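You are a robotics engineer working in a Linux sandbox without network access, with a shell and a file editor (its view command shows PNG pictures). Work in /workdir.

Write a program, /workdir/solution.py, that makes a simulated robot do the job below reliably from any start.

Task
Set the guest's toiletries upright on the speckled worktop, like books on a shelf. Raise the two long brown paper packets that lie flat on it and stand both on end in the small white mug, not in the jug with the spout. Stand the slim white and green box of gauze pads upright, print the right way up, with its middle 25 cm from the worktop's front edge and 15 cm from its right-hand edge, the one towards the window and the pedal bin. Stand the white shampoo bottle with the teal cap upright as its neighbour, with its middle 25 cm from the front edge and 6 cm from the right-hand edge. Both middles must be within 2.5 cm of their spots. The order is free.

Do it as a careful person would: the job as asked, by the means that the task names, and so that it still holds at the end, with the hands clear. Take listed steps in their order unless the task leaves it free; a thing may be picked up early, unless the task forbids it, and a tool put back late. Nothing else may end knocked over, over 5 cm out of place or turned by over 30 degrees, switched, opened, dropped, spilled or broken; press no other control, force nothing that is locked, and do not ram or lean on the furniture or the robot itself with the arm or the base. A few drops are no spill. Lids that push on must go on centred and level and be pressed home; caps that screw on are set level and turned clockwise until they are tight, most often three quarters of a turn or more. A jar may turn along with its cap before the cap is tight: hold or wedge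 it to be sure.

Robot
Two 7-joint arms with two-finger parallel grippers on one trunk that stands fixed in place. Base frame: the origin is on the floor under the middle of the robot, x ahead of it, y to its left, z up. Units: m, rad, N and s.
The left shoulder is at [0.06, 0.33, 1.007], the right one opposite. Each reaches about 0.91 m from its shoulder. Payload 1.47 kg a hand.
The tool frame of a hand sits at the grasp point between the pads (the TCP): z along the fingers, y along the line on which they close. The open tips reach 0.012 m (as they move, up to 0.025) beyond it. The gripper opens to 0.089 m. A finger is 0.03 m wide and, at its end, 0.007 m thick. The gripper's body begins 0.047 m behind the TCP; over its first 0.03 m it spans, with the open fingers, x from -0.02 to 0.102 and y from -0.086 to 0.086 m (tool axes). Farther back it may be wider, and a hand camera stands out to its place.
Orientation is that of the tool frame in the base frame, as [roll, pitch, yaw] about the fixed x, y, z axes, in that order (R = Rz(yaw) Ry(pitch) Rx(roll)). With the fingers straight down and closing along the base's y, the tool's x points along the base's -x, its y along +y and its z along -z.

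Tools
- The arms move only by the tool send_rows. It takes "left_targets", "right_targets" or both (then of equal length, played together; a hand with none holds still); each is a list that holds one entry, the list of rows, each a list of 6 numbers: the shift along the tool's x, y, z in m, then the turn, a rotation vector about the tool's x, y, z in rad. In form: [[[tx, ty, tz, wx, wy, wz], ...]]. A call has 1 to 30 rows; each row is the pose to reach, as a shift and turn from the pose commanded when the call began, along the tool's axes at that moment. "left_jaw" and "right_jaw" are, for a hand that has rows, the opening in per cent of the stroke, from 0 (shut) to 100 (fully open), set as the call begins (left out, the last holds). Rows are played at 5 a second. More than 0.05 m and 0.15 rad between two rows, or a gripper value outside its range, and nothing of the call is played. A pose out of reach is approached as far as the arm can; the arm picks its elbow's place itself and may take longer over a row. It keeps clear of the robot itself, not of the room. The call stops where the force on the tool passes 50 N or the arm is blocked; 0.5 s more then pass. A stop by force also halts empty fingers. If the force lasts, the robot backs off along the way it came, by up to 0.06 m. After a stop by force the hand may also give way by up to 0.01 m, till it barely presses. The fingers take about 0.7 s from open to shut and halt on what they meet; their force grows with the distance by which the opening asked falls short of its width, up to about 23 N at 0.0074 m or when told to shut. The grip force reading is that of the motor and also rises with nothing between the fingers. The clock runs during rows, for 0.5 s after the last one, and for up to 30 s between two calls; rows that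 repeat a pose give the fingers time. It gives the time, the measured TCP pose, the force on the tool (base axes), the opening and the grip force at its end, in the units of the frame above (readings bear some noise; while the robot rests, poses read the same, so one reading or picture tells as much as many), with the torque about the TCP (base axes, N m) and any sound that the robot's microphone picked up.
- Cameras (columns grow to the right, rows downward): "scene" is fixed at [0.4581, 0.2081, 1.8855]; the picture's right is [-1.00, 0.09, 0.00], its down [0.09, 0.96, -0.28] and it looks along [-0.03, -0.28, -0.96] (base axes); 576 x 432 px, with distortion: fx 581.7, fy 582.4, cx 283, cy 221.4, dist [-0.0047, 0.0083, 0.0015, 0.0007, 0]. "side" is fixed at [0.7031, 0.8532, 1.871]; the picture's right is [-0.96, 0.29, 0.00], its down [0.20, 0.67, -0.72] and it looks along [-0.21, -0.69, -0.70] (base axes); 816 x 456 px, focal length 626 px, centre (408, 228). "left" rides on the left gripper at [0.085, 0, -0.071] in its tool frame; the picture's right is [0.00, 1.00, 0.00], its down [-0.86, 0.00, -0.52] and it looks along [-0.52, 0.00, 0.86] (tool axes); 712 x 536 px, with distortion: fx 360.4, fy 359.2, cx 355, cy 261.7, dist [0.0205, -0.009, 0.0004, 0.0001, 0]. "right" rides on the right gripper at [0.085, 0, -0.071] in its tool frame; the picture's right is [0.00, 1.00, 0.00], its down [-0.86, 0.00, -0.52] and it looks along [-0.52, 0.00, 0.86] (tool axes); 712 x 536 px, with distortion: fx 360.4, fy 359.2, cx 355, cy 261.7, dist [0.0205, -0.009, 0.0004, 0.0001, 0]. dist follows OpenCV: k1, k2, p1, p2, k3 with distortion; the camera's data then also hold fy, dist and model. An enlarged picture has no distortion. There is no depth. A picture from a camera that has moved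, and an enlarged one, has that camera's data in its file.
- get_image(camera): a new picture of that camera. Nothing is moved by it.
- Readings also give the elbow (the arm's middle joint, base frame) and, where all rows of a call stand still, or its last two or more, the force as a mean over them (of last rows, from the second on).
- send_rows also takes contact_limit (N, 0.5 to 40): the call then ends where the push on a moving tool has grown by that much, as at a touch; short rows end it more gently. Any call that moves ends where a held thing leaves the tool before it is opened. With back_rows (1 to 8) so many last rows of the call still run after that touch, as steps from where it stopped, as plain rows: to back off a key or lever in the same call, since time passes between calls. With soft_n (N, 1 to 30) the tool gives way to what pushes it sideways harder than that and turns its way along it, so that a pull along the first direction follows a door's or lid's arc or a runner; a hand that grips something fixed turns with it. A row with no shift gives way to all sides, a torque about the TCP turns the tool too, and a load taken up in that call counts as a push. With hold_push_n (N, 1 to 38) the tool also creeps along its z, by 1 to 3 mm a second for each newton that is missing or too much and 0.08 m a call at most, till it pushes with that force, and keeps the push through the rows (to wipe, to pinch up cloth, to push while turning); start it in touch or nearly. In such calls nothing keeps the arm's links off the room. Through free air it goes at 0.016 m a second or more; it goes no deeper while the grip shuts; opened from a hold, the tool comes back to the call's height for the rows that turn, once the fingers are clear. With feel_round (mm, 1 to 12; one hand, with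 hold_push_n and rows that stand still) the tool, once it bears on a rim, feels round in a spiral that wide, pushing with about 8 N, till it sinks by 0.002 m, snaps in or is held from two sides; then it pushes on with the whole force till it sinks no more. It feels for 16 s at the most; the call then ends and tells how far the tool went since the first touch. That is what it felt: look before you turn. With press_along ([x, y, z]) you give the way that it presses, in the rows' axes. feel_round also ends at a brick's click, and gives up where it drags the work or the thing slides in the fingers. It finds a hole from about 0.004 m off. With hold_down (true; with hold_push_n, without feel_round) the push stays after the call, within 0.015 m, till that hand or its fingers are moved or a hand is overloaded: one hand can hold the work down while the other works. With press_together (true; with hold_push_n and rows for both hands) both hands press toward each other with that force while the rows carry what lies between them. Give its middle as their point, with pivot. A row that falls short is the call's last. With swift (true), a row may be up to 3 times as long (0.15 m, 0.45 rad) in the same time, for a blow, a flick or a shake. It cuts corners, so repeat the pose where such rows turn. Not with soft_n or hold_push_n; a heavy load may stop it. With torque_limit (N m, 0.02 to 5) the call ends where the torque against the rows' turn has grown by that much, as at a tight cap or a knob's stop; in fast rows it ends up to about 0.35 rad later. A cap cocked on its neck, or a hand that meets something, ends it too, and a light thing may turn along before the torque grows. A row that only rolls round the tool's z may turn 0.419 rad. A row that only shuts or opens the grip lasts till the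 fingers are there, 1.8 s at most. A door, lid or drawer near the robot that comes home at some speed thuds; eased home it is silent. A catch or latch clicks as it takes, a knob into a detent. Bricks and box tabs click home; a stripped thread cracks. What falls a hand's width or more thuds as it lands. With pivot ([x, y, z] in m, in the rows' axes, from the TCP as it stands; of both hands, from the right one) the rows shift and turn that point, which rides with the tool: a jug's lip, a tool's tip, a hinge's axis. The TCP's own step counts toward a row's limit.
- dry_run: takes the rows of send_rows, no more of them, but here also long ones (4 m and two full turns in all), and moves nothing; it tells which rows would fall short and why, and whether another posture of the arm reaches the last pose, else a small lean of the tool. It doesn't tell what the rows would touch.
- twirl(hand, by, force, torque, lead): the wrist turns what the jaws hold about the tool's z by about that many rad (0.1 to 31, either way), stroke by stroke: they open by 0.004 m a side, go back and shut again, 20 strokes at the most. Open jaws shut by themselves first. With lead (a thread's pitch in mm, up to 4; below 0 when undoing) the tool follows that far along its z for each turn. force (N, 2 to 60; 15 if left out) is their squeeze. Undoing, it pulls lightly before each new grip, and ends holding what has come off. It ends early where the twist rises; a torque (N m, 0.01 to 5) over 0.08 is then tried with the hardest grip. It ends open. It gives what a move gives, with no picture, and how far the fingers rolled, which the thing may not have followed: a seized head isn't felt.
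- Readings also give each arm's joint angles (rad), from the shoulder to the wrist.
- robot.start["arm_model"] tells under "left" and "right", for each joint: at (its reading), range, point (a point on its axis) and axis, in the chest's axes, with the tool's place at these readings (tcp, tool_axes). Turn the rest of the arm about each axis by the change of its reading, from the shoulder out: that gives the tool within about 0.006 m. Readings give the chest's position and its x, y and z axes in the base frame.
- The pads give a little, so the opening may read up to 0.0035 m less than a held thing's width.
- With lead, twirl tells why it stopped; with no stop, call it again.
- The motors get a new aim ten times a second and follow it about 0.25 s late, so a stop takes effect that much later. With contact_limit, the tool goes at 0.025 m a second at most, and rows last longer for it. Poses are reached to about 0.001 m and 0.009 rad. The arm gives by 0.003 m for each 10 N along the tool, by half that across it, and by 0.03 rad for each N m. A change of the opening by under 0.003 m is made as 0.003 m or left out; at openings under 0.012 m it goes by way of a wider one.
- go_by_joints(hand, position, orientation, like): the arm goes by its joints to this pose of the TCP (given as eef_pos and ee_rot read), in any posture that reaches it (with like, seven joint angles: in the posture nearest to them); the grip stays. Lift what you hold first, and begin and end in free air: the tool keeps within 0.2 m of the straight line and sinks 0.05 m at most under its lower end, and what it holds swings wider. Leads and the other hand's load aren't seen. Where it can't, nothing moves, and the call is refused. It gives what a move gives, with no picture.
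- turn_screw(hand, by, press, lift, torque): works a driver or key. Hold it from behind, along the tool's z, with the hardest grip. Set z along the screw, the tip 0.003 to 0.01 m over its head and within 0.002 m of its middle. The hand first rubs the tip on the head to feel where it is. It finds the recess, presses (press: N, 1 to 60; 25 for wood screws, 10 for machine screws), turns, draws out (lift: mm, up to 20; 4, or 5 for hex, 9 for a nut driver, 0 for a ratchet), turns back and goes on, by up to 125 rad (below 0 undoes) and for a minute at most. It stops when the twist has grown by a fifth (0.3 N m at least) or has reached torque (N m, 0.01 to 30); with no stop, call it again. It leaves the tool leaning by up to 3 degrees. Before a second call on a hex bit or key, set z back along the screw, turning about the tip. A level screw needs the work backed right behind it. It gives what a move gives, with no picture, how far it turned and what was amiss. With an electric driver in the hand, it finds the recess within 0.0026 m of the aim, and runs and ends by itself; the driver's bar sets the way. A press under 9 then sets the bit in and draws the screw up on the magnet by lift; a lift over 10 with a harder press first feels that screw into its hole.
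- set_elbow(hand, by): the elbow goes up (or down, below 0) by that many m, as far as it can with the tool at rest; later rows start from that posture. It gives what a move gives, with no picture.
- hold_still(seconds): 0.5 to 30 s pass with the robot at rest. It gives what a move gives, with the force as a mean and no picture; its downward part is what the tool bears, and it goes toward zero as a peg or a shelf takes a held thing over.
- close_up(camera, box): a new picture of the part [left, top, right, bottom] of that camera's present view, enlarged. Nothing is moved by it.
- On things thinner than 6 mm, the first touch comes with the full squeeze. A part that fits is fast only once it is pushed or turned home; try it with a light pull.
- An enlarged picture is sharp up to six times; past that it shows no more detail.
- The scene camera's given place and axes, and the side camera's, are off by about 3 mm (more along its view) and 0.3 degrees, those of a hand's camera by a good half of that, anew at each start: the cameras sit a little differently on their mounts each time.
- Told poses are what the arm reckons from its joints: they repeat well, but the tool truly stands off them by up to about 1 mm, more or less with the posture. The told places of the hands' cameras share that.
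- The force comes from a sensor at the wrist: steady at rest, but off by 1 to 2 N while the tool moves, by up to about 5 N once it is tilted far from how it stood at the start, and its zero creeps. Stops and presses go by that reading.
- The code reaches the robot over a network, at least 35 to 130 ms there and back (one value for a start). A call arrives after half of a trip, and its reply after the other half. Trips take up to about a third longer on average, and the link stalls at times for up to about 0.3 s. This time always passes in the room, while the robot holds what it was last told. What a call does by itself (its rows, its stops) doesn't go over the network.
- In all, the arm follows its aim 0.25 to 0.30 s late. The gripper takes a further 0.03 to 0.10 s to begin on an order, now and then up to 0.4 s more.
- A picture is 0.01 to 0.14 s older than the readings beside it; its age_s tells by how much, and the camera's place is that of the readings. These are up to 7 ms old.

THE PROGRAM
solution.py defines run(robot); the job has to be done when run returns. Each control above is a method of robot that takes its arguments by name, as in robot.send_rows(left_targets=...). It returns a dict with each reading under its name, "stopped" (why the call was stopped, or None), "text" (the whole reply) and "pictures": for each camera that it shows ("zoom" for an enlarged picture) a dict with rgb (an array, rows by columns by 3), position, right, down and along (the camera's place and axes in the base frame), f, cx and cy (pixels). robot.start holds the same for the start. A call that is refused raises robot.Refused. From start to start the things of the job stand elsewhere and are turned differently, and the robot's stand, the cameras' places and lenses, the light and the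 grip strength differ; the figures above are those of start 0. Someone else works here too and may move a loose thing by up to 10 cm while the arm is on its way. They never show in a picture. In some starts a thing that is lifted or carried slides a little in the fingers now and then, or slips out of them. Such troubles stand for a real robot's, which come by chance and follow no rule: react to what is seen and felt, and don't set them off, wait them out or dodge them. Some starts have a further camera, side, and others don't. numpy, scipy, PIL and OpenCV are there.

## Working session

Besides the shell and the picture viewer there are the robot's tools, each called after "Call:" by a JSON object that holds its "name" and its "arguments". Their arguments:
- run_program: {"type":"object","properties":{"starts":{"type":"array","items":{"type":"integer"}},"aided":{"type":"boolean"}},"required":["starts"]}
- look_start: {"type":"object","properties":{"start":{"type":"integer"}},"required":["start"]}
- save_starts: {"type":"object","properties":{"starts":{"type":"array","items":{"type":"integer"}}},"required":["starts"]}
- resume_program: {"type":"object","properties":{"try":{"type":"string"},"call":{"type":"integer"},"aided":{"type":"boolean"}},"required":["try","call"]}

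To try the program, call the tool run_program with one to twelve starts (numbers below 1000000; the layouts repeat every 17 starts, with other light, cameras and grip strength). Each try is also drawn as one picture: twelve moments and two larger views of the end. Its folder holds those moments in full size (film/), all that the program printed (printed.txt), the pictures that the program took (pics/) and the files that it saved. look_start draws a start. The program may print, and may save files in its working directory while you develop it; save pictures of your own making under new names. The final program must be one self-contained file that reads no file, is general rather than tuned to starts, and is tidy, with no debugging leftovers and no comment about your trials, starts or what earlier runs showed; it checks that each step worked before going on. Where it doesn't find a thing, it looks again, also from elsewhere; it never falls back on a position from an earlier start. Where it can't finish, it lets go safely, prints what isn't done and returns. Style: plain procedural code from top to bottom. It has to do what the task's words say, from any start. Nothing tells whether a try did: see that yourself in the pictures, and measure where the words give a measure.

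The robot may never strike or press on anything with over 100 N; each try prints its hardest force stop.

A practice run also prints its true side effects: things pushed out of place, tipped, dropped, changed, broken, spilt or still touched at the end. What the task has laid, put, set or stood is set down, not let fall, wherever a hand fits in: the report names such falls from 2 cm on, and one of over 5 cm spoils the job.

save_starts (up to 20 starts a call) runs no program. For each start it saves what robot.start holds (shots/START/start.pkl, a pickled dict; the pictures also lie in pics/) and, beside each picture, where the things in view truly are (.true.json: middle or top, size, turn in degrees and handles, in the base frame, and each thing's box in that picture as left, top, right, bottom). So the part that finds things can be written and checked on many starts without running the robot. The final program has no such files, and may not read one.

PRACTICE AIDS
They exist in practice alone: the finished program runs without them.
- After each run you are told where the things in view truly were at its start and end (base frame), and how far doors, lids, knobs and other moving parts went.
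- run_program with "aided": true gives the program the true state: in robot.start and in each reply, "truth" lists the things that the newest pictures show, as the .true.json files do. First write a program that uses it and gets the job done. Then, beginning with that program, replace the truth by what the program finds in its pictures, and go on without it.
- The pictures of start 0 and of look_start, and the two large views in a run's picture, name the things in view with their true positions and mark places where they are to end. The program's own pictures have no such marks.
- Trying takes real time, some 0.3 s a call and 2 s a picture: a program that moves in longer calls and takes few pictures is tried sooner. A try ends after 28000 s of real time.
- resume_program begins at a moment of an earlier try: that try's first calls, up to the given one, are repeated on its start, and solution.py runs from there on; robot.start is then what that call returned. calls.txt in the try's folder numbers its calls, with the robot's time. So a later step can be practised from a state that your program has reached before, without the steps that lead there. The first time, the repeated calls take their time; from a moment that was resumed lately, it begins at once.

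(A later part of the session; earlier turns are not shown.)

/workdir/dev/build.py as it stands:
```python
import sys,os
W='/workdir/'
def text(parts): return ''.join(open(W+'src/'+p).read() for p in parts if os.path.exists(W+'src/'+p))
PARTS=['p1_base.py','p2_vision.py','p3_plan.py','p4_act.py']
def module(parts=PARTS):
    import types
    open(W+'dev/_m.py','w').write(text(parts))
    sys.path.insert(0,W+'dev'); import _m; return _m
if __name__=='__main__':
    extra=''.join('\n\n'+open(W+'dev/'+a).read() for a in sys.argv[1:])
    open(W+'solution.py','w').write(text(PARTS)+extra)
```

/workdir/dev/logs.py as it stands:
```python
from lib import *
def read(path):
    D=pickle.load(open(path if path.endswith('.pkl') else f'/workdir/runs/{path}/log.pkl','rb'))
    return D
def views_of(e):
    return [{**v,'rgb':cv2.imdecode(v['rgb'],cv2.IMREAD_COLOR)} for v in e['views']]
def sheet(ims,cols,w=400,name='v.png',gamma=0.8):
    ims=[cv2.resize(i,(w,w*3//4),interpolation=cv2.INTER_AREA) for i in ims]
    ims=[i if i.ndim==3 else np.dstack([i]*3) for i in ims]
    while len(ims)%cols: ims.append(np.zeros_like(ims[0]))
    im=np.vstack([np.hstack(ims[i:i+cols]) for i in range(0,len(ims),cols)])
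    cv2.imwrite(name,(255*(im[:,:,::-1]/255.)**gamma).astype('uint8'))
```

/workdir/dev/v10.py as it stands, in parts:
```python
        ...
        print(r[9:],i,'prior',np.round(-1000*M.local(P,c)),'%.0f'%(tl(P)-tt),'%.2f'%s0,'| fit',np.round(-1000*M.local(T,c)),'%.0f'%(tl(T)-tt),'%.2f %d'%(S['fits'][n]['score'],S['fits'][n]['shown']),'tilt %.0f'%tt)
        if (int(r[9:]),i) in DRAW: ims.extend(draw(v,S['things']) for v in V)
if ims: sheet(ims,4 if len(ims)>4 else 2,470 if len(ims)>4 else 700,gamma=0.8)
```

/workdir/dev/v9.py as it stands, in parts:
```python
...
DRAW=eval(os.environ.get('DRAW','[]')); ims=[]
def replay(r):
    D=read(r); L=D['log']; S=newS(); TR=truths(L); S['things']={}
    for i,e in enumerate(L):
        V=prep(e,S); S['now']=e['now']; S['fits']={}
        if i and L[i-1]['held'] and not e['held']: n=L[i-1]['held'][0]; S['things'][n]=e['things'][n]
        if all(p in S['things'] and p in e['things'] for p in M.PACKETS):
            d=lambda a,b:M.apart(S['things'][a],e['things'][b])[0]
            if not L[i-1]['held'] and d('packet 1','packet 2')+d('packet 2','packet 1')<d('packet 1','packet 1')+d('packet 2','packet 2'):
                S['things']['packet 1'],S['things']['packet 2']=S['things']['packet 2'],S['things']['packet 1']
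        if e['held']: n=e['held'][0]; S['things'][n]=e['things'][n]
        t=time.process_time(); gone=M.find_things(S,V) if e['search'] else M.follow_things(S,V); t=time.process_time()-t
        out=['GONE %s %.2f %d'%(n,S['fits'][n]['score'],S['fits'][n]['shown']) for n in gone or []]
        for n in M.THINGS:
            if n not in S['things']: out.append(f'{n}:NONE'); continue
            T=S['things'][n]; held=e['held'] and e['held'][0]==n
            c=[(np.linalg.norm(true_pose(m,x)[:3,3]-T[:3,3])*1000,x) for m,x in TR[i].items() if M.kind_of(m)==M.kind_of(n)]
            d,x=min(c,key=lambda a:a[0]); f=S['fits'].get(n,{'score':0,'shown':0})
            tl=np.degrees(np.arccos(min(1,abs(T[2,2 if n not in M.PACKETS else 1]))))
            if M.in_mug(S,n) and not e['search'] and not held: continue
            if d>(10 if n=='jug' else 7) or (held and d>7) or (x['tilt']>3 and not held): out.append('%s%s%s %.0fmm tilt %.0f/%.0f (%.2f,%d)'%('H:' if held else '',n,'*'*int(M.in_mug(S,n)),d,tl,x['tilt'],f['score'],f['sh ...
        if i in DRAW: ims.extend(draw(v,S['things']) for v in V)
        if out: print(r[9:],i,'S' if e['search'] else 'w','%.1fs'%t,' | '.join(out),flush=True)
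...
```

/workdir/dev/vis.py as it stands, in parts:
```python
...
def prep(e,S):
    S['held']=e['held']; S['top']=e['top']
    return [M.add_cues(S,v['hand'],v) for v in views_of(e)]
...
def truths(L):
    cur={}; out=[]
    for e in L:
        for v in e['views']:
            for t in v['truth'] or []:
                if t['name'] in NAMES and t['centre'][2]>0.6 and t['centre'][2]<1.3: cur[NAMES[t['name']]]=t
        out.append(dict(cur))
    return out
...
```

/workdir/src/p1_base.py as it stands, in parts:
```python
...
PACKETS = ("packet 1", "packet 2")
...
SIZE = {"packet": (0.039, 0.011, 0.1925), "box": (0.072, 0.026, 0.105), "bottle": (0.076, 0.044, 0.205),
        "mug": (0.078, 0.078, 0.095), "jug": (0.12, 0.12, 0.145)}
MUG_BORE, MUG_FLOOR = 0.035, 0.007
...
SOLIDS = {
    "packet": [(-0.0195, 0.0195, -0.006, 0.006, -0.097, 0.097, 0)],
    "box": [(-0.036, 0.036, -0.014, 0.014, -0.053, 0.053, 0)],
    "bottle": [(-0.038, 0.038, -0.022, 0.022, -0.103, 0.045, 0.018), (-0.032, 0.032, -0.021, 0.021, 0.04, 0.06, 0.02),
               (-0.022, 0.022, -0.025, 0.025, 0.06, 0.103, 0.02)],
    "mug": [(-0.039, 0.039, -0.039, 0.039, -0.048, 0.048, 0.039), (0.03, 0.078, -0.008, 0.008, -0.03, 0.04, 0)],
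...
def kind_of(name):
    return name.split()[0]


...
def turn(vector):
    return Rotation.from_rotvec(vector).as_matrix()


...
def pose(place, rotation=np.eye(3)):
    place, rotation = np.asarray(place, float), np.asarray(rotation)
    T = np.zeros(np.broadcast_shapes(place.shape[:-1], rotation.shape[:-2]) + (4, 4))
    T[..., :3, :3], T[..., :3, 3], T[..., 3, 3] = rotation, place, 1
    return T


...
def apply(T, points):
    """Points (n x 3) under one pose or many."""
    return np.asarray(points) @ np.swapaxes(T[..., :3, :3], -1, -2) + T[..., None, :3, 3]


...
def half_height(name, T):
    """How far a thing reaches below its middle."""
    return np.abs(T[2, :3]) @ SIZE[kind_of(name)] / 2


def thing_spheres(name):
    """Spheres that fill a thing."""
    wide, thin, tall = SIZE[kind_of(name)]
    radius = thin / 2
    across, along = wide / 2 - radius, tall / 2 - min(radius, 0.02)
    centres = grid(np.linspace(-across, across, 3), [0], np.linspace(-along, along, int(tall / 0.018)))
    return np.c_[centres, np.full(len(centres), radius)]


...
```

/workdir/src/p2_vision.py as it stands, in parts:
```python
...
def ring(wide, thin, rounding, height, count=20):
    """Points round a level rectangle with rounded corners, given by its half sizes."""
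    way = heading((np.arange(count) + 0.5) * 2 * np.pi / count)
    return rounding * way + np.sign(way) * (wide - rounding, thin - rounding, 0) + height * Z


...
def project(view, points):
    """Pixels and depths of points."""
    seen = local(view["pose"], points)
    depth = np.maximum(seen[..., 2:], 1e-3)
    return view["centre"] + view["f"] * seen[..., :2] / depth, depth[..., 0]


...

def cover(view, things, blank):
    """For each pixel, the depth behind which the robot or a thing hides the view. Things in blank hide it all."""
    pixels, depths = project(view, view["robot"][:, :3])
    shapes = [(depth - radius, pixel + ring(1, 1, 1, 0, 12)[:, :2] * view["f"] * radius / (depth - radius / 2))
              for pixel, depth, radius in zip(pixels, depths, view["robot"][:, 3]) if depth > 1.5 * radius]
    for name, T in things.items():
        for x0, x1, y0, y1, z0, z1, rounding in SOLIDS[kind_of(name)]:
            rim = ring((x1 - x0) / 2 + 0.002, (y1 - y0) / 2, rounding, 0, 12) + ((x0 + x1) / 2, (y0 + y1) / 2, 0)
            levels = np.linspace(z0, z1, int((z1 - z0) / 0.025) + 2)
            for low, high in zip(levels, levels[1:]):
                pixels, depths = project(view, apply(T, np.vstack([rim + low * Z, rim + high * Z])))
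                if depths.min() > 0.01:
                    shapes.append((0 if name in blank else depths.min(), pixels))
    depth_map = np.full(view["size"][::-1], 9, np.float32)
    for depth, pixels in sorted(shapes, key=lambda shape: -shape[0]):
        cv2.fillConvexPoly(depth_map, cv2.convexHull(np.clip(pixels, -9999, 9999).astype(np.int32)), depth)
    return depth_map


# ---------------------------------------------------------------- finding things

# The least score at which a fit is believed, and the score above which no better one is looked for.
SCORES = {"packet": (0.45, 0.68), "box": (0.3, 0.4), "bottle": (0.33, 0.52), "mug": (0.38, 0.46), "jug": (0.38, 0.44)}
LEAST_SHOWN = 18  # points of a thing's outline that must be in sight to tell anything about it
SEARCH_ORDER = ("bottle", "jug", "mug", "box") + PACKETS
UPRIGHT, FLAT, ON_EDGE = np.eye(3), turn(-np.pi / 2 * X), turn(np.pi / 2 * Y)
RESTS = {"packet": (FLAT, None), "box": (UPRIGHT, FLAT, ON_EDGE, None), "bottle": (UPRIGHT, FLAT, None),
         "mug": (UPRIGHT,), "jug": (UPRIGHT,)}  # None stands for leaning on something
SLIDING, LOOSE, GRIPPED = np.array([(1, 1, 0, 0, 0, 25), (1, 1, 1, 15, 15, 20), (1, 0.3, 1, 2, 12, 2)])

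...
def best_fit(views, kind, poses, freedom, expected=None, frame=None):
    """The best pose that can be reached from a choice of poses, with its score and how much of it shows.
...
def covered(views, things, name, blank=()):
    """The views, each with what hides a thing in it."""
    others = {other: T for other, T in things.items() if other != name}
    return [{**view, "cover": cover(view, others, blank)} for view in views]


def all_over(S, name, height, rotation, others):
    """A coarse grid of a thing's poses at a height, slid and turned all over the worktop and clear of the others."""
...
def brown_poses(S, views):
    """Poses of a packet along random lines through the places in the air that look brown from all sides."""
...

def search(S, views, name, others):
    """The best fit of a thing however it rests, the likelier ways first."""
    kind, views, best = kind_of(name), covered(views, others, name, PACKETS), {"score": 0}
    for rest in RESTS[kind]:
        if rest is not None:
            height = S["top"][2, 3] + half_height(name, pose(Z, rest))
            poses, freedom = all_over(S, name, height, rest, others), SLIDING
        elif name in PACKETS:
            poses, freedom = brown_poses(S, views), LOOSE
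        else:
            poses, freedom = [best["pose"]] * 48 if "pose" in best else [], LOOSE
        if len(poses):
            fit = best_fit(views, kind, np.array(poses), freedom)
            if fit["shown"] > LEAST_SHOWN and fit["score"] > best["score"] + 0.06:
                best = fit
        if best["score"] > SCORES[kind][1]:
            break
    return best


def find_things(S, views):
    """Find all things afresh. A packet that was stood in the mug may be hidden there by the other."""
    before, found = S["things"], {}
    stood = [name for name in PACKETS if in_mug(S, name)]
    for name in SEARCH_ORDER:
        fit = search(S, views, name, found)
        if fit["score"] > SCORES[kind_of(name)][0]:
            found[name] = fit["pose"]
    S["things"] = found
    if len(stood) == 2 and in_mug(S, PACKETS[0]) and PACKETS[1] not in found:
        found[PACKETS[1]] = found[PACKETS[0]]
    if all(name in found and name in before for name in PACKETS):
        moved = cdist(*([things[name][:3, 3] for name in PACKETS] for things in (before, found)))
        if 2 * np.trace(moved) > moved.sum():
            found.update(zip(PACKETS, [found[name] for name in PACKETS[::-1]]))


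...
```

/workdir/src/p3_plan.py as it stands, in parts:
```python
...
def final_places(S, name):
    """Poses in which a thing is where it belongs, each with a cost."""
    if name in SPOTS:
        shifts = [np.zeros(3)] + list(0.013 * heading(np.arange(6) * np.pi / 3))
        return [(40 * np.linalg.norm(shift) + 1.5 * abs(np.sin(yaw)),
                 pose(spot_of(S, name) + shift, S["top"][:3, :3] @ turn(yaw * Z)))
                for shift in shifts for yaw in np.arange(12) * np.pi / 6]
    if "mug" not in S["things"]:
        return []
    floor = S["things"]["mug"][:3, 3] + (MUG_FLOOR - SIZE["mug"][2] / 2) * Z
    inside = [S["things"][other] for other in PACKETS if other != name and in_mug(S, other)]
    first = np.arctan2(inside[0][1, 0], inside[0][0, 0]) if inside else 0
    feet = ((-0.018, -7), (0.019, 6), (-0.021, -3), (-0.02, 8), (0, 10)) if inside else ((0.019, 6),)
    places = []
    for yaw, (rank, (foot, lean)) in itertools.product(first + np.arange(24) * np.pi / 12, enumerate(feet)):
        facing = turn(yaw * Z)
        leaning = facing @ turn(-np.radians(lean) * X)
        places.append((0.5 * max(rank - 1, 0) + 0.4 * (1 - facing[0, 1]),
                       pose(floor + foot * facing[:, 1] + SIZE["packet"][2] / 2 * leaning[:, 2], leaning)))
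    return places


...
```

```bash
cd /workdir/dev; export OMP_NUM_THREADS=1 OPENBLAS_NUM_THREADS=1; python - <<'E'
p='/workdir/src/p2_vision.py'; s=open(p).read()
a=s.index('def cover('); b=s.index('# ---------------------------------------------------------------- finding things')
s=s[:a]+'''def cover(view, things, blank):
    """For each pixel, the depth behind which the robot or a thing hides the view. Things in blank hide it all."""
    pixels, depths = project(view, view["robot"][:, :3])
    shapes = [(depth - radius, depth - radius, pixel + ring(1, 1, 1, 0, 12)[:, :2] * view["f"] * radius / (depth - radius / 2))
              for pixel, depth, radius in zip(pixels, depths, view["robot"][:, 3]) if depth > 1.5 * radius]
    for name, T in things.items():
        for x0, x1, y0, y1, z0, z1, rounding in SOLIDS[kind_of(name)]:
            rim = ring((x1 - x0) / 2 + 0.002, (y1 - y0) / 2, rounding, 0, 12) + ((x0 + x1) / 2, (y0 + y1) / 2, 0)
            levels = np.linspace(z0, z1, int((z1 - z0) / 0.025) + 2)
            for low, high in zip(levels, levels[1:]):
                pixels, depths = project(view, apply(T, np.vstack([rim + low * Z, rim + high * Z])))
                if depths.min() > 0.01:
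                    depth = 0 if name in blank else depths.min()
                    shapes.append((depth, depth, pixels))
        if name == "mug":
            pixels, depths = project(view, apply(T, ring(MUG_BORE, MUG_BORE, MUG_BORE, SIZE["mug"][2] / 2)))
            if depths.min() > 0.02:
                shapes.append((depths.min() - 0.01, depths.max() + SIZE["mug"][2], pixels))
    depth_map = np.full(view["size"][::-1], 9, np.float32)
    for _, depth, pixels in sorted(shapes, key=lambda shape: -shape[0]):
        cv2.fillConvexPoly(depth_map, cv2.convexHull(np.clip(pixels, -9999, 9999).astype(np.int32)), float(depth))
    return depth_map


'''+s[b:]
a=s.index('def search('); b=s.index('def find_things(')
s=s[:a]+'''def standing_poses(floor, poses):
    """Those of a packet's poses that come from the mug's floor, slid along their length to stand on it."""
    poses = poses[poses[:, 2, 2] > 0.78]
    along = poses[:, :3, 2]
    feet = poses[:, :3, 3] - along * (poses[:, 2, 3:] - floor[2]) / along[:, 2:]
    poses = pose(feet + along * SIZE["packet"][2] / 2, poses[:, :3, :3])
    return poses[np.linalg.norm(feet - floor, axis=1) < MUG_BORE]


def search(S, views, name, others):
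    """The best fit of a thing however it rests, the likelier ways first."""
    kind, views, best = kind_of(name), covered(views, others, name, PACKETS), {"score": 0}
    for way in WAYS_TO_REST[kind]:
        freedom, frame = LOOSE, None
        if way in RESTS:
            height = S["top"][2, 3] + half_height(name, pose(Z, RESTS[way]))
            poses, freedom = all_over(S, name, height, RESTS[way], others), SLIDING
        elif way == "in the mug" and "mug" in others:
            frame = pose(mug_floor(others["mug"]))
            poses, freedom = standing_poses(frame[:3, 3], brown_poses(S, views)), LOOSE * (1, 1, 0, 0.5, 0.5, 1)
        elif name in PACKETS:
            poses = brown_poses(S, views)
        else:
            poses = np.array([best["pose"]] * 48 if "pose" in best else [])
        if len(poses):
            fit = best_fit(views, kind, poses, freedom, frame=frame)
            if fit["shown"] > LEAST_SHOWN and fit["score"] > best["score"] + (0.1 if way == "leaning" else 0):
                best = fit
        if best["score"] > SCORES[kind][1]:
            break
    S.setdefault("fits", {})[name] = {"shown": 0, **best}
    return best


'''+s[b:]
a=s.index('UPRIGHT, FLAT, ON_EDGE ='); b=s.index('SLIDING, LOOSE')
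s=s[:a]+'''RESTS = {"upright": np.eye(3), "flat": turn(-np.pi / 2 * X), "on edge": turn(np.pi / 2 * Y)}
WAYS_TO_REST = {"packet": ("flat", "in the mug", "leaning"), "box": ("upright", "flat", "on edge", "leaning"),
                "bottle": ("upright", "flat", "leaning"), "mug": ("upright",), "jug": ("upright",)}
'''+s[b:]
open(p,'w').write(s)
p='/workdir/src/p1_base.py'; s=open(p).read()
s=s.replace('''def thing_spheres(name):''','''def mug_floor(mug):
    return mug[:3, 3] + (MUG_FLOOR - SIZE["mug"][2] / 2) * Z


def thing_spheres(name):''')
open(p,'w').write(s)
p='/workdir/src/p3_plan.py'; s=open(p).read()
s=s.replace('''S["things"]["mug"][:3, 3] + (MUG_FLOOR - SIZE["mug"][2] / 2) * Z''','''mug_floor(S["things"]["mug"])''')
open(p,'w').write(s)
s=open('v9.py').read()
s=s.replace("        V=prep(e,S); S['now']","        if os.environ.get('SURV') and not e['search']: continue\n        V=prep(e,S); S['now']")
s=s.replace("if i and L[i-1]['held'] and not e['held']:","if i and L[i-1]['held'] and not e['held'] and not os.environ.get('SURV'):")
s=s.replace("if i in DRAW:","if (int(r[9:]),i) in DRAW:")
open('v9.py','w').write(s)
E
export SURV=1; python v9.py 0 5 18 20 21 > o0.txt & python v9.py 26 27 29 31 > o1.txt; wait; cat o0.txt o1.txt
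```

```text
0 18 S 6.6s packet 2* 4mm tilt 77/76 (0.72,64)
0 24 S 6.8s packet 1* 5mm tilt 65/63 (0.74,67) | packet 2:NONE
5 18 S 6.2s packet 2* 3mm tilt 58/57 (0.69,69)
5 24 S 6.9s packet 1* 5mm tilt 71/66 (0.69,81) | packet 2* 8mm tilt 66/60 (0.55,25)
18 12 S 6.7s packet 2 85mm tilt 82/97 (0.63,63)
18 18 S 6.2s packet 2 13mm tilt 84/97 (0.53,74)
18 24 S 6.8s packet 1* 3mm tilt 80/101 (0.70,54) | packet 2 13mm tilt 84/97 (0.54,71)
20 18 S 5.9s packet 1* 4mm tilt 83/83 (0.80,136)
20 24 S 7.1s packet 1* 6mm tilt 83/83 (0.65,62) | packet 2* 6mm tilt 79/99 (0.64,50)
21 12 S 5.3s packet 2* 2mm tilt 60/61 (0.72,55)
21 18 S 5.2s packet 2* 4mm tilt 62/61 (0.71,61)
21 24 S 5.1s packet 1* 2mm tilt 83/97 (0.70,57) | packet 2* 3mm tilt 64/64 (0.69,49)
26 18 S 6.5s packet 2* 5mm tilt 81/81 (0.76,58)
26 22 S 5.1s packet 1* 6mm tilt 84/81 (0.82,110)
26 28 S 6.8s packet 1* 5mm tilt 82/81 (0.70,64) | packet 2* 6mm tilt 81/98 (0.69,47)
27 12 S 6.5s packet 1* 2mm tilt 58/57 (0.86,141)
27 25 S 6.6s packet 1* 1mm tilt 57/57 (0.84,115)
27 31 S 6.9s packet 1* 2mm tilt 58/59 (0.58,65) | packet 2* 11mm tilt 84/91 (0.71,55)
27 37 S 6.5s packet 1* 3mm tilt 60/59 (0.65,70) | packet 2* 4mm tilt 89/91 (0.69,47)
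29 18 S 5.7s packet 1* 2mm tilt 60/60 (0.84,137)
29 24 S 6.2s packet 1* 2mm tilt 61/61 (0.65,59) | packet 2* 2mm tilt 87/92 (0.62,45)
31 19 S 6.0s packet 2* 3mm tilt 83/84 (0.69,60)
31 25 S 6.6s packet 1* 12mm tilt 65/119 (0.59,58) | packet 2* 9mm tilt 67/116 (0.50,40)
```

```bash
cd /workdir/dev; export OMP_NUM_THREADS=1 OPENBLAS_NUM_THREADS=1; SURV=1 DRAW="[(18,12),(18,18)]" python v9.py 18; python - <<'E'
from vis import *
L=read('008_start18')['log']; TR=truths(L)
for n in ('mug','packet 1'): print(TR[12][n])
E
```

```text
18 12 S 6.4s packet 2 85mm tilt 82/97 (0.63,63)
18 18 S 6.1s packet 2 13mm tilt 84/97 (0.53,74)
18 24 S 5.9s packet 1* 3mm tilt 80/101 (0.70,54) | packet 2 13mm tilt 84/97 (0.54,71)
{'name': 'mug', 'centre': [0.601, 0.028, 0.817], 'size': [0.116, 0.078, 0.095], 'yaw': 177.0, 'tilt': 0, 'foot_top_z': [0.77, 0.865], 'handles': [[0.548, 0.031, 0.825]]}
{'name': 'comb packet', 'centre': [0.661, 0.016, 0.864], 'size': [0.039, 0.19, 0.009], 'yaw': 75.0, 'tilt': 97, 'foot_top_z': [0.77, 0.959]}
```

View /workdir/dev/v.png

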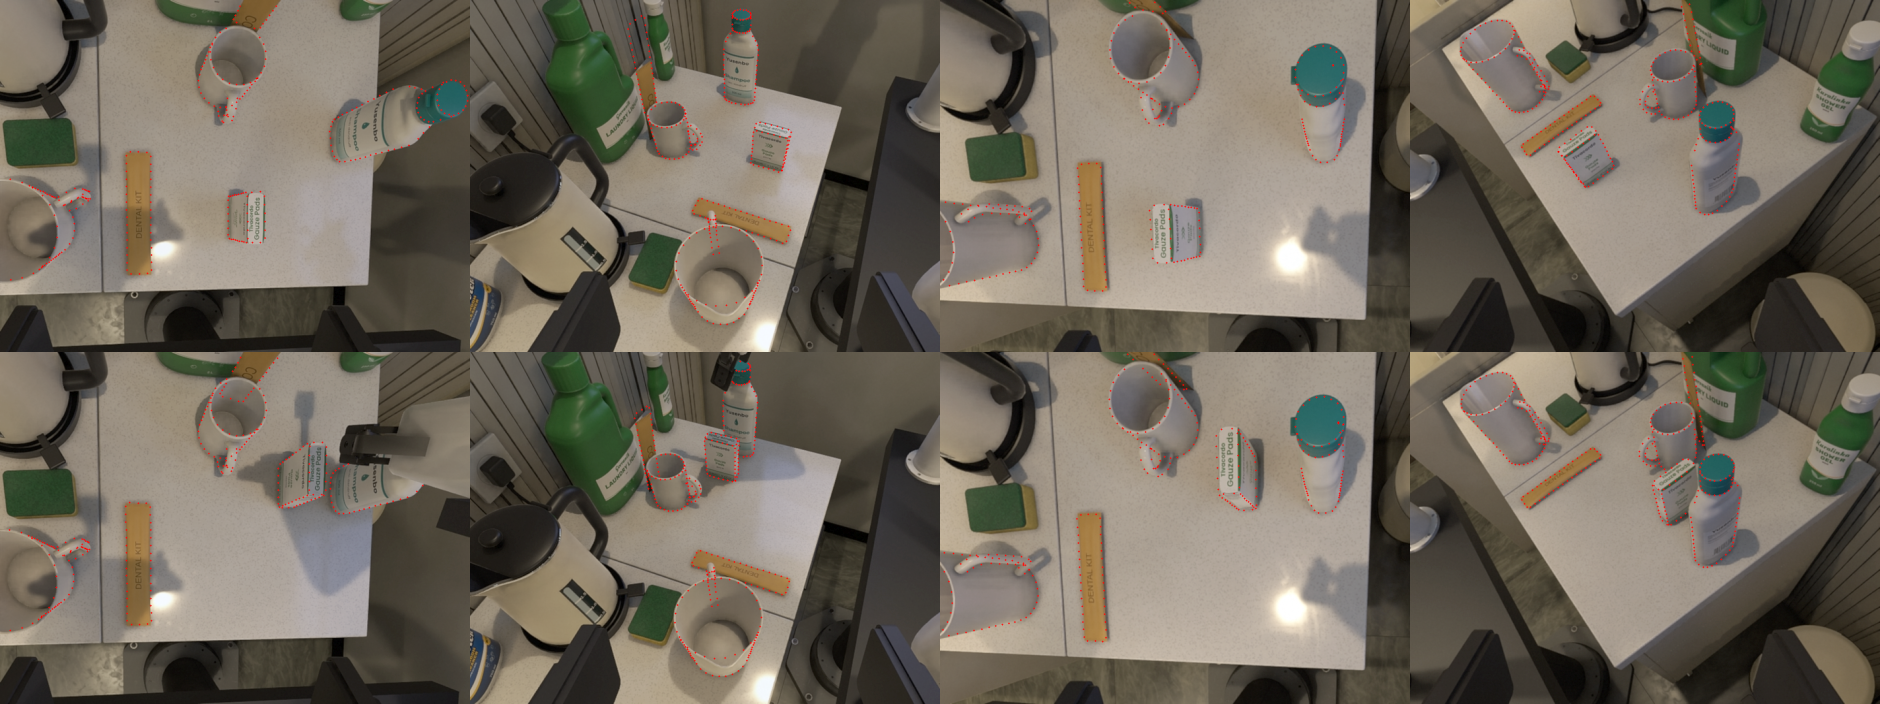

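```bash
cd /workdir/dev; cat ../runs/008_start18/notes.txt | cut -c1-200; python - <<'E'
from vis import *
L=read('008_start18')['log']; TR=truths(L)
for i,e in enumerate(L[:14]): print(i,e['search'],e['held'],[v['call'] for v in e['views']],TR[i]['mug']['centre'],TR[i]['mug']['yaw'],e['after']['mug'][:3,3],[[t['centre'] for t in v['truth'] if t['name']=='mug'] for v in e['views']])
E
sed -n 38,75p ../runs/008_start18/calls.txt | cut -c1-150
```

```text
PLAN call 11 bottle:right az90/-45->-0/-45 spare=False 0s
 take True 0.0433 27.7 call 23
  held bottle truth-est [-0.    -0.    -0.004] {'yaw': -90.0, 'tilt': 0}
  held bottle truth-est [-0.     0.    -0.005] {'yaw': 180.0, 'tilt': 0}
  stop 32 send_rows stopped in row 10 (right hand): the force on the tool changed by as much as | [[0.5269, -0.1817, 0.9015]]
 set_down True dz -0.0002 F [-0.5, -0.2, -2.6] open 0.0433
  MOVED mug [-0.118 -0.4   -0.6  ] 68 call 46
PLAN call 46 packet 1:left az9/45->-15/-39 spare=False 0s
  joints off left [ 0.619  0.034 -0.166  1.817 -0.432  1.145  0.697] [0.346, 0.035, 0.113, 1.813, -0.443, 1.152, 0.703]
 take True 0.0384 10.8 call 61
  held packet 1 truth-est [-0.    -0.001 -0.01 ] {'yaw': -81.0, 'tilt': 7}
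  held packet 1 truth-est [ 0.009 -0.002 -0.001] {'yaw': 75.0, 'tilt': 91}
  stop 71 send_rows stopped in row 3 (left hand): the force on the tool changed by as much as w | [[0.6299, 0.024, 0.9461]]
 set_down True dz -0.0078 F [-0.2, 1.0, 1.1] open 0.0384
  tilted packet 1 {'centre': [0.661, 0.016, 0.864], 'size': [0.039, 0.19, 0.009], 'yaw': 75.0, 'tilt': 97, 'foot_top_z': [0.77, 0.959]}
PLAN call 86 box:right az0/20->0/20 spare=False 0s
  tilted packet 1 {'centre': [0.661, 0.016, 0.864], 'size': [0.039, 0.19, 0.009], 'yaw': 75.0, 'tilt': 97, 'foot_top_z': [0.77, 0.959]}
  tilted packet 1 {'centre': [0.661, 0.016, 0.864], 'size': [0.039, 0.19, 0.009], 'yaw': 75.0, 'tilt': 97, 'foot_top_z': [0.77, 0.959]}
  tilted packet 1 {'centre': [0.661, 0.016, 0.864], 'size': [0.039, 0.19, 0.009], 'yaw': 75.0, 'tilt': 97, 'foot_top_z': [0.77, 0.959]}
 take True 0.0256 10.8 call 99
  tilted packet 1 {'centre': [0.661, 0.016, 0.864], 'size': [0.039, 0.19, 0.009], 'yaw': 75.0, 'tilt': 97, 'foot_top_z': [0.77, 0.959]}
  held box truth-est [-0. -0.  0.] {'yaw': 0.0, 'tilt': 0}
  tilted packet 1 {'centre': [0.661, 0.016, 0.864], 'size': [0.039, 0.19, 0.009], 'yaw': 75.0, 'tilt': 97, 'foot_top_z': [0.77, 0.959]}
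  held box truth-est [-0.001  0.     0.001] {'yaw': 0.0, 'tilt': 1}
  stop 107 send_rows stopped in row 11 (right hand): the force on the tool changed by as much as | [[0.5415, -0.0813, 0.8504]]
 set_down True dz -0.0001 F [0.2, -0.6, 0.3] open 0.0256
  tilted packet 1 {'centre': [0.661, 0.016, 0.864], 'size': [0.039, 0.19, 0.009], 'yaw': 75.0, 'tilt': 97, 'foot_top_z': [0.77, 0.959]}
PLAN call 121 packet 2:right az0/35->15/-61 spare=False 0s
  joints off right [ 0.816 -0.074 -0.147  1.894 -0.266  1.097  0.715] [0.74, -0.072, -0.077, 1.892, -0.258, 1.098, 0.709]
  tilted packet 1 {'centre': [0.661, 0.016, 0.864], 'size': [0.039, 0.19, 0.009], 'yaw': 75.0, 'tilt': 97, 'foot_top_z': [0.77, 0.959]}
  tilted packet 1 {'centre': [0.661, 0.016, 0.864], 'size': [0.039, 0.19, 0.009], 'yaw': 75.0, 'tilt': 97, 'foot_top_z': [0.77, 0.959]}
  tilted packet 1 {'centre': [0.661, 0.016, 0.864], 'size': [0.039, 0.19, 0.009], 'yaw': 75.0, 'tilt': 97, 'foot_top_z': [0.77, 0.959]}
 take True 0.0384 10.9 call 136
  tilted packet 1 {'centre': [0.661, 0.016, 0.864], 'size': [0.039, 0.19, 0.009], 'yaw': 75.0, 'tilt': 97, 'foot_top_z': [0.77, 0.959]}
  held packet 2 truth-est [ 0.    -0.    -0.001] {'yaw': -90.0, 'tilt': 0}
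  tilted packet 1 {'centre': [0.661, 0.016, 0.864], 'size': [0.039, 0.19, 0.009], 'yaw': 75.0, 'tilt': 97, 'foot_top_z': [0.77, 0.959]}
  held packet 2 truth-est [ 0.001  0.    -0.003] {'yaw': 105.0, 'tilt': 96}
  stop 145 send_rows stopped in row 23 (right hand): the force on the tool changed by as much as | [[0.5683, 0.0135, 0.9158]]
 set_down True dz 0.0050 F [-0.6, -0.6, 0.5] open 0.0384
  tilted packet 1 {'centre': [0.661, 0.016, 0.864], 'size': [0.039, 0.19, 0.009], 'yaw': 75.0, 'tilt': 97, 'foot_top_z': [0.77, 0.959]}
  tilted packet 2 {'centre': [0.59, 0.018, 0.873], 'size': [0.039, 0.195, 0.012], 'yaw': 108.0, 'tilt': 101, 'foot_top_z': [0.776, 0.97]}
0 True None [3, 6, 8, 11] [0.601, 0.028, 0.817] 177.0 [0.738 0.427 1.417] [[[0.601, 0.028, 0.817]], [[0.601, 0.028, 0.817], [0.73, 0.41, 1.417]], [[0.601, 0.028, 0.817], [0.73, 0.41, 1.417]], [[0.601, 0.028, 0.817], [0.73, 0.41, 1.417]]]
1 False None [14, 15] [0.601, 0.028, 0.817] 177.0 [0.738 0.427 1.417] [[[0.601, 0.028, 0.817], [0.73, 0.41, 1.417]], [[0.601, 0.028, 0.817], [0.73, 0.41, 1.417]]]
2 False None [17, 18] [0.601, 0.028, 0.817] 177.0 [0.738 0.427 1.417] [[[0.601, 0.028, 0.817], [0.73, 0.41, 1.417]], [[0.601, 0.028, 0.817], [0.73, 0.41, 1.417]]]
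3 False None [21, 22] [0.601, 0.028, 0.817] 177.0 [0.738 0.427 1.417] [[[0.601, 0.028, 0.817], [0.73, 0.41, 1.417]], [[0.601, 0.028, 0.817], [0.73, 0.41, 1.417]]]
4 False ('bottle', 'right') [25, 26] [0.601, 0.028, 0.817] 177.0 [0.738 0.427 1.417] [[[0.601, 0.028, 0.817], [0.73, 0.41, 1.417]], [[0.601, 0.028, 0.817], [0.73, 0.41, 1.417]]]
5 False ('bottle', 'right') [29, 30] [0.601, 0.028, 0.817] 177.0 [0.738 0.427 1.417] [[[0.601, 0.028, 0.817], [0.73, 0.41, 1.417]], [[0.601, 0.028, 0.817], [0.73, 0.41, 1.417]]]
6 True None [38, 41, 43, 46] [0.601, 0.028, 0.817] 177.0 [0.62  0.027 0.817] [[[0.601, 0.028, 0.817]], [[0.601, 0.028, 0.817]], [[0.601, 0.028, 0.817]], [[0.601, 0.028, 0.817]]]
7 False None [52, 53] [0.601, 0.028, 0.817] 177.0 [0.62  0.027 0.817] [[[0.601, 0.028, 0.817]], [[0.601, 0.028, 0.817]]]
8 False None [55, 56] [0.601, 0.028, 0.817] 177.0 [0.62  0.027 0.817] [[[0.601, 0.028, 0.817]], [[0.601, 0.028, 0.817]]]
9 False None [59, 60] [0.601, 0.028, 0.817] 177.0 [0.62  0.027 0.817] [[[0.601, 0.028, 0.817]], [[0.601, 0.028, 0.817]]]
10 False ('packet 1', 'left') [63, 64] [0.601, 0.028, 0.817] 177.0 [0.62  0.027 0.817] [[[0.601, 0.028, 0.817]], [[0.601, 0.028, 0.817]]]
11 False ('packet 1', 'left') [67, 68] [0.601, 0.028, 0.817] 177.0 [0.62  0.027 0.817] [[[0.601, 0.028, 0.817]], [[0.601, 0.028, 0.817]]]
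12 True None [77, 80, 83, 86] [0.601, 0.028, 0.817] 177.0 [0.62  0.027 0.817] [[[0.601, 0.028, 0.817]], [[0.601, 0.028, 0.817]], [[0.601, 0.028, 0.817]], [[0.601, 0.028, 0.817]]]
13 False None [90, 91] [0.601, 0.028, 0.817] 177.0 [0.62  0.027 0.817] [[[0.601, 0.028, 0.817]], [[0.601, 0.028, 0.817]]]
38 60.4 s close_up
39 62.7 s go_by_joints
40 65.0 s go_by_joints
41 65.1 s close_up
42 69.0 s go_by_joints
43 69.0 s close_up
44 71.0 s go_by_joints
45 73.0 s go_by_joints
46 73.1 s close_up
47 75.1 s go_by_joints
48 76.9 s go_by_joints
49 79.5 s go_by_joints
50 81.3 s go_by_joints
51 83.7 s send_rows
52 83.7 s close_up
53 83.8 s close_up
54 86.9 s send_rows
55 86.9 s close_up
56 87.0 s close_up
57 87.9 s send_rows
58 91.8 s send_rows
59 91.9 s close_up
60 92.0 s close_up
61 93.8 s send_rows
62 95.2 s send_rows
63 95.3 s close_up
64 95.3 s close_up
65 101.7 s send_rows
66 105.0 s send_rows
67 105.0 s close_up
68 105.1 s close_up
69 106.4 s send_rows
70 112.7 s send_rows
71 113.9 s send_rows
72 115.7 s send_rows
73 117.7 s send_rows
74 119.3 s send_rows
75 121.9 s go_by_joints
```

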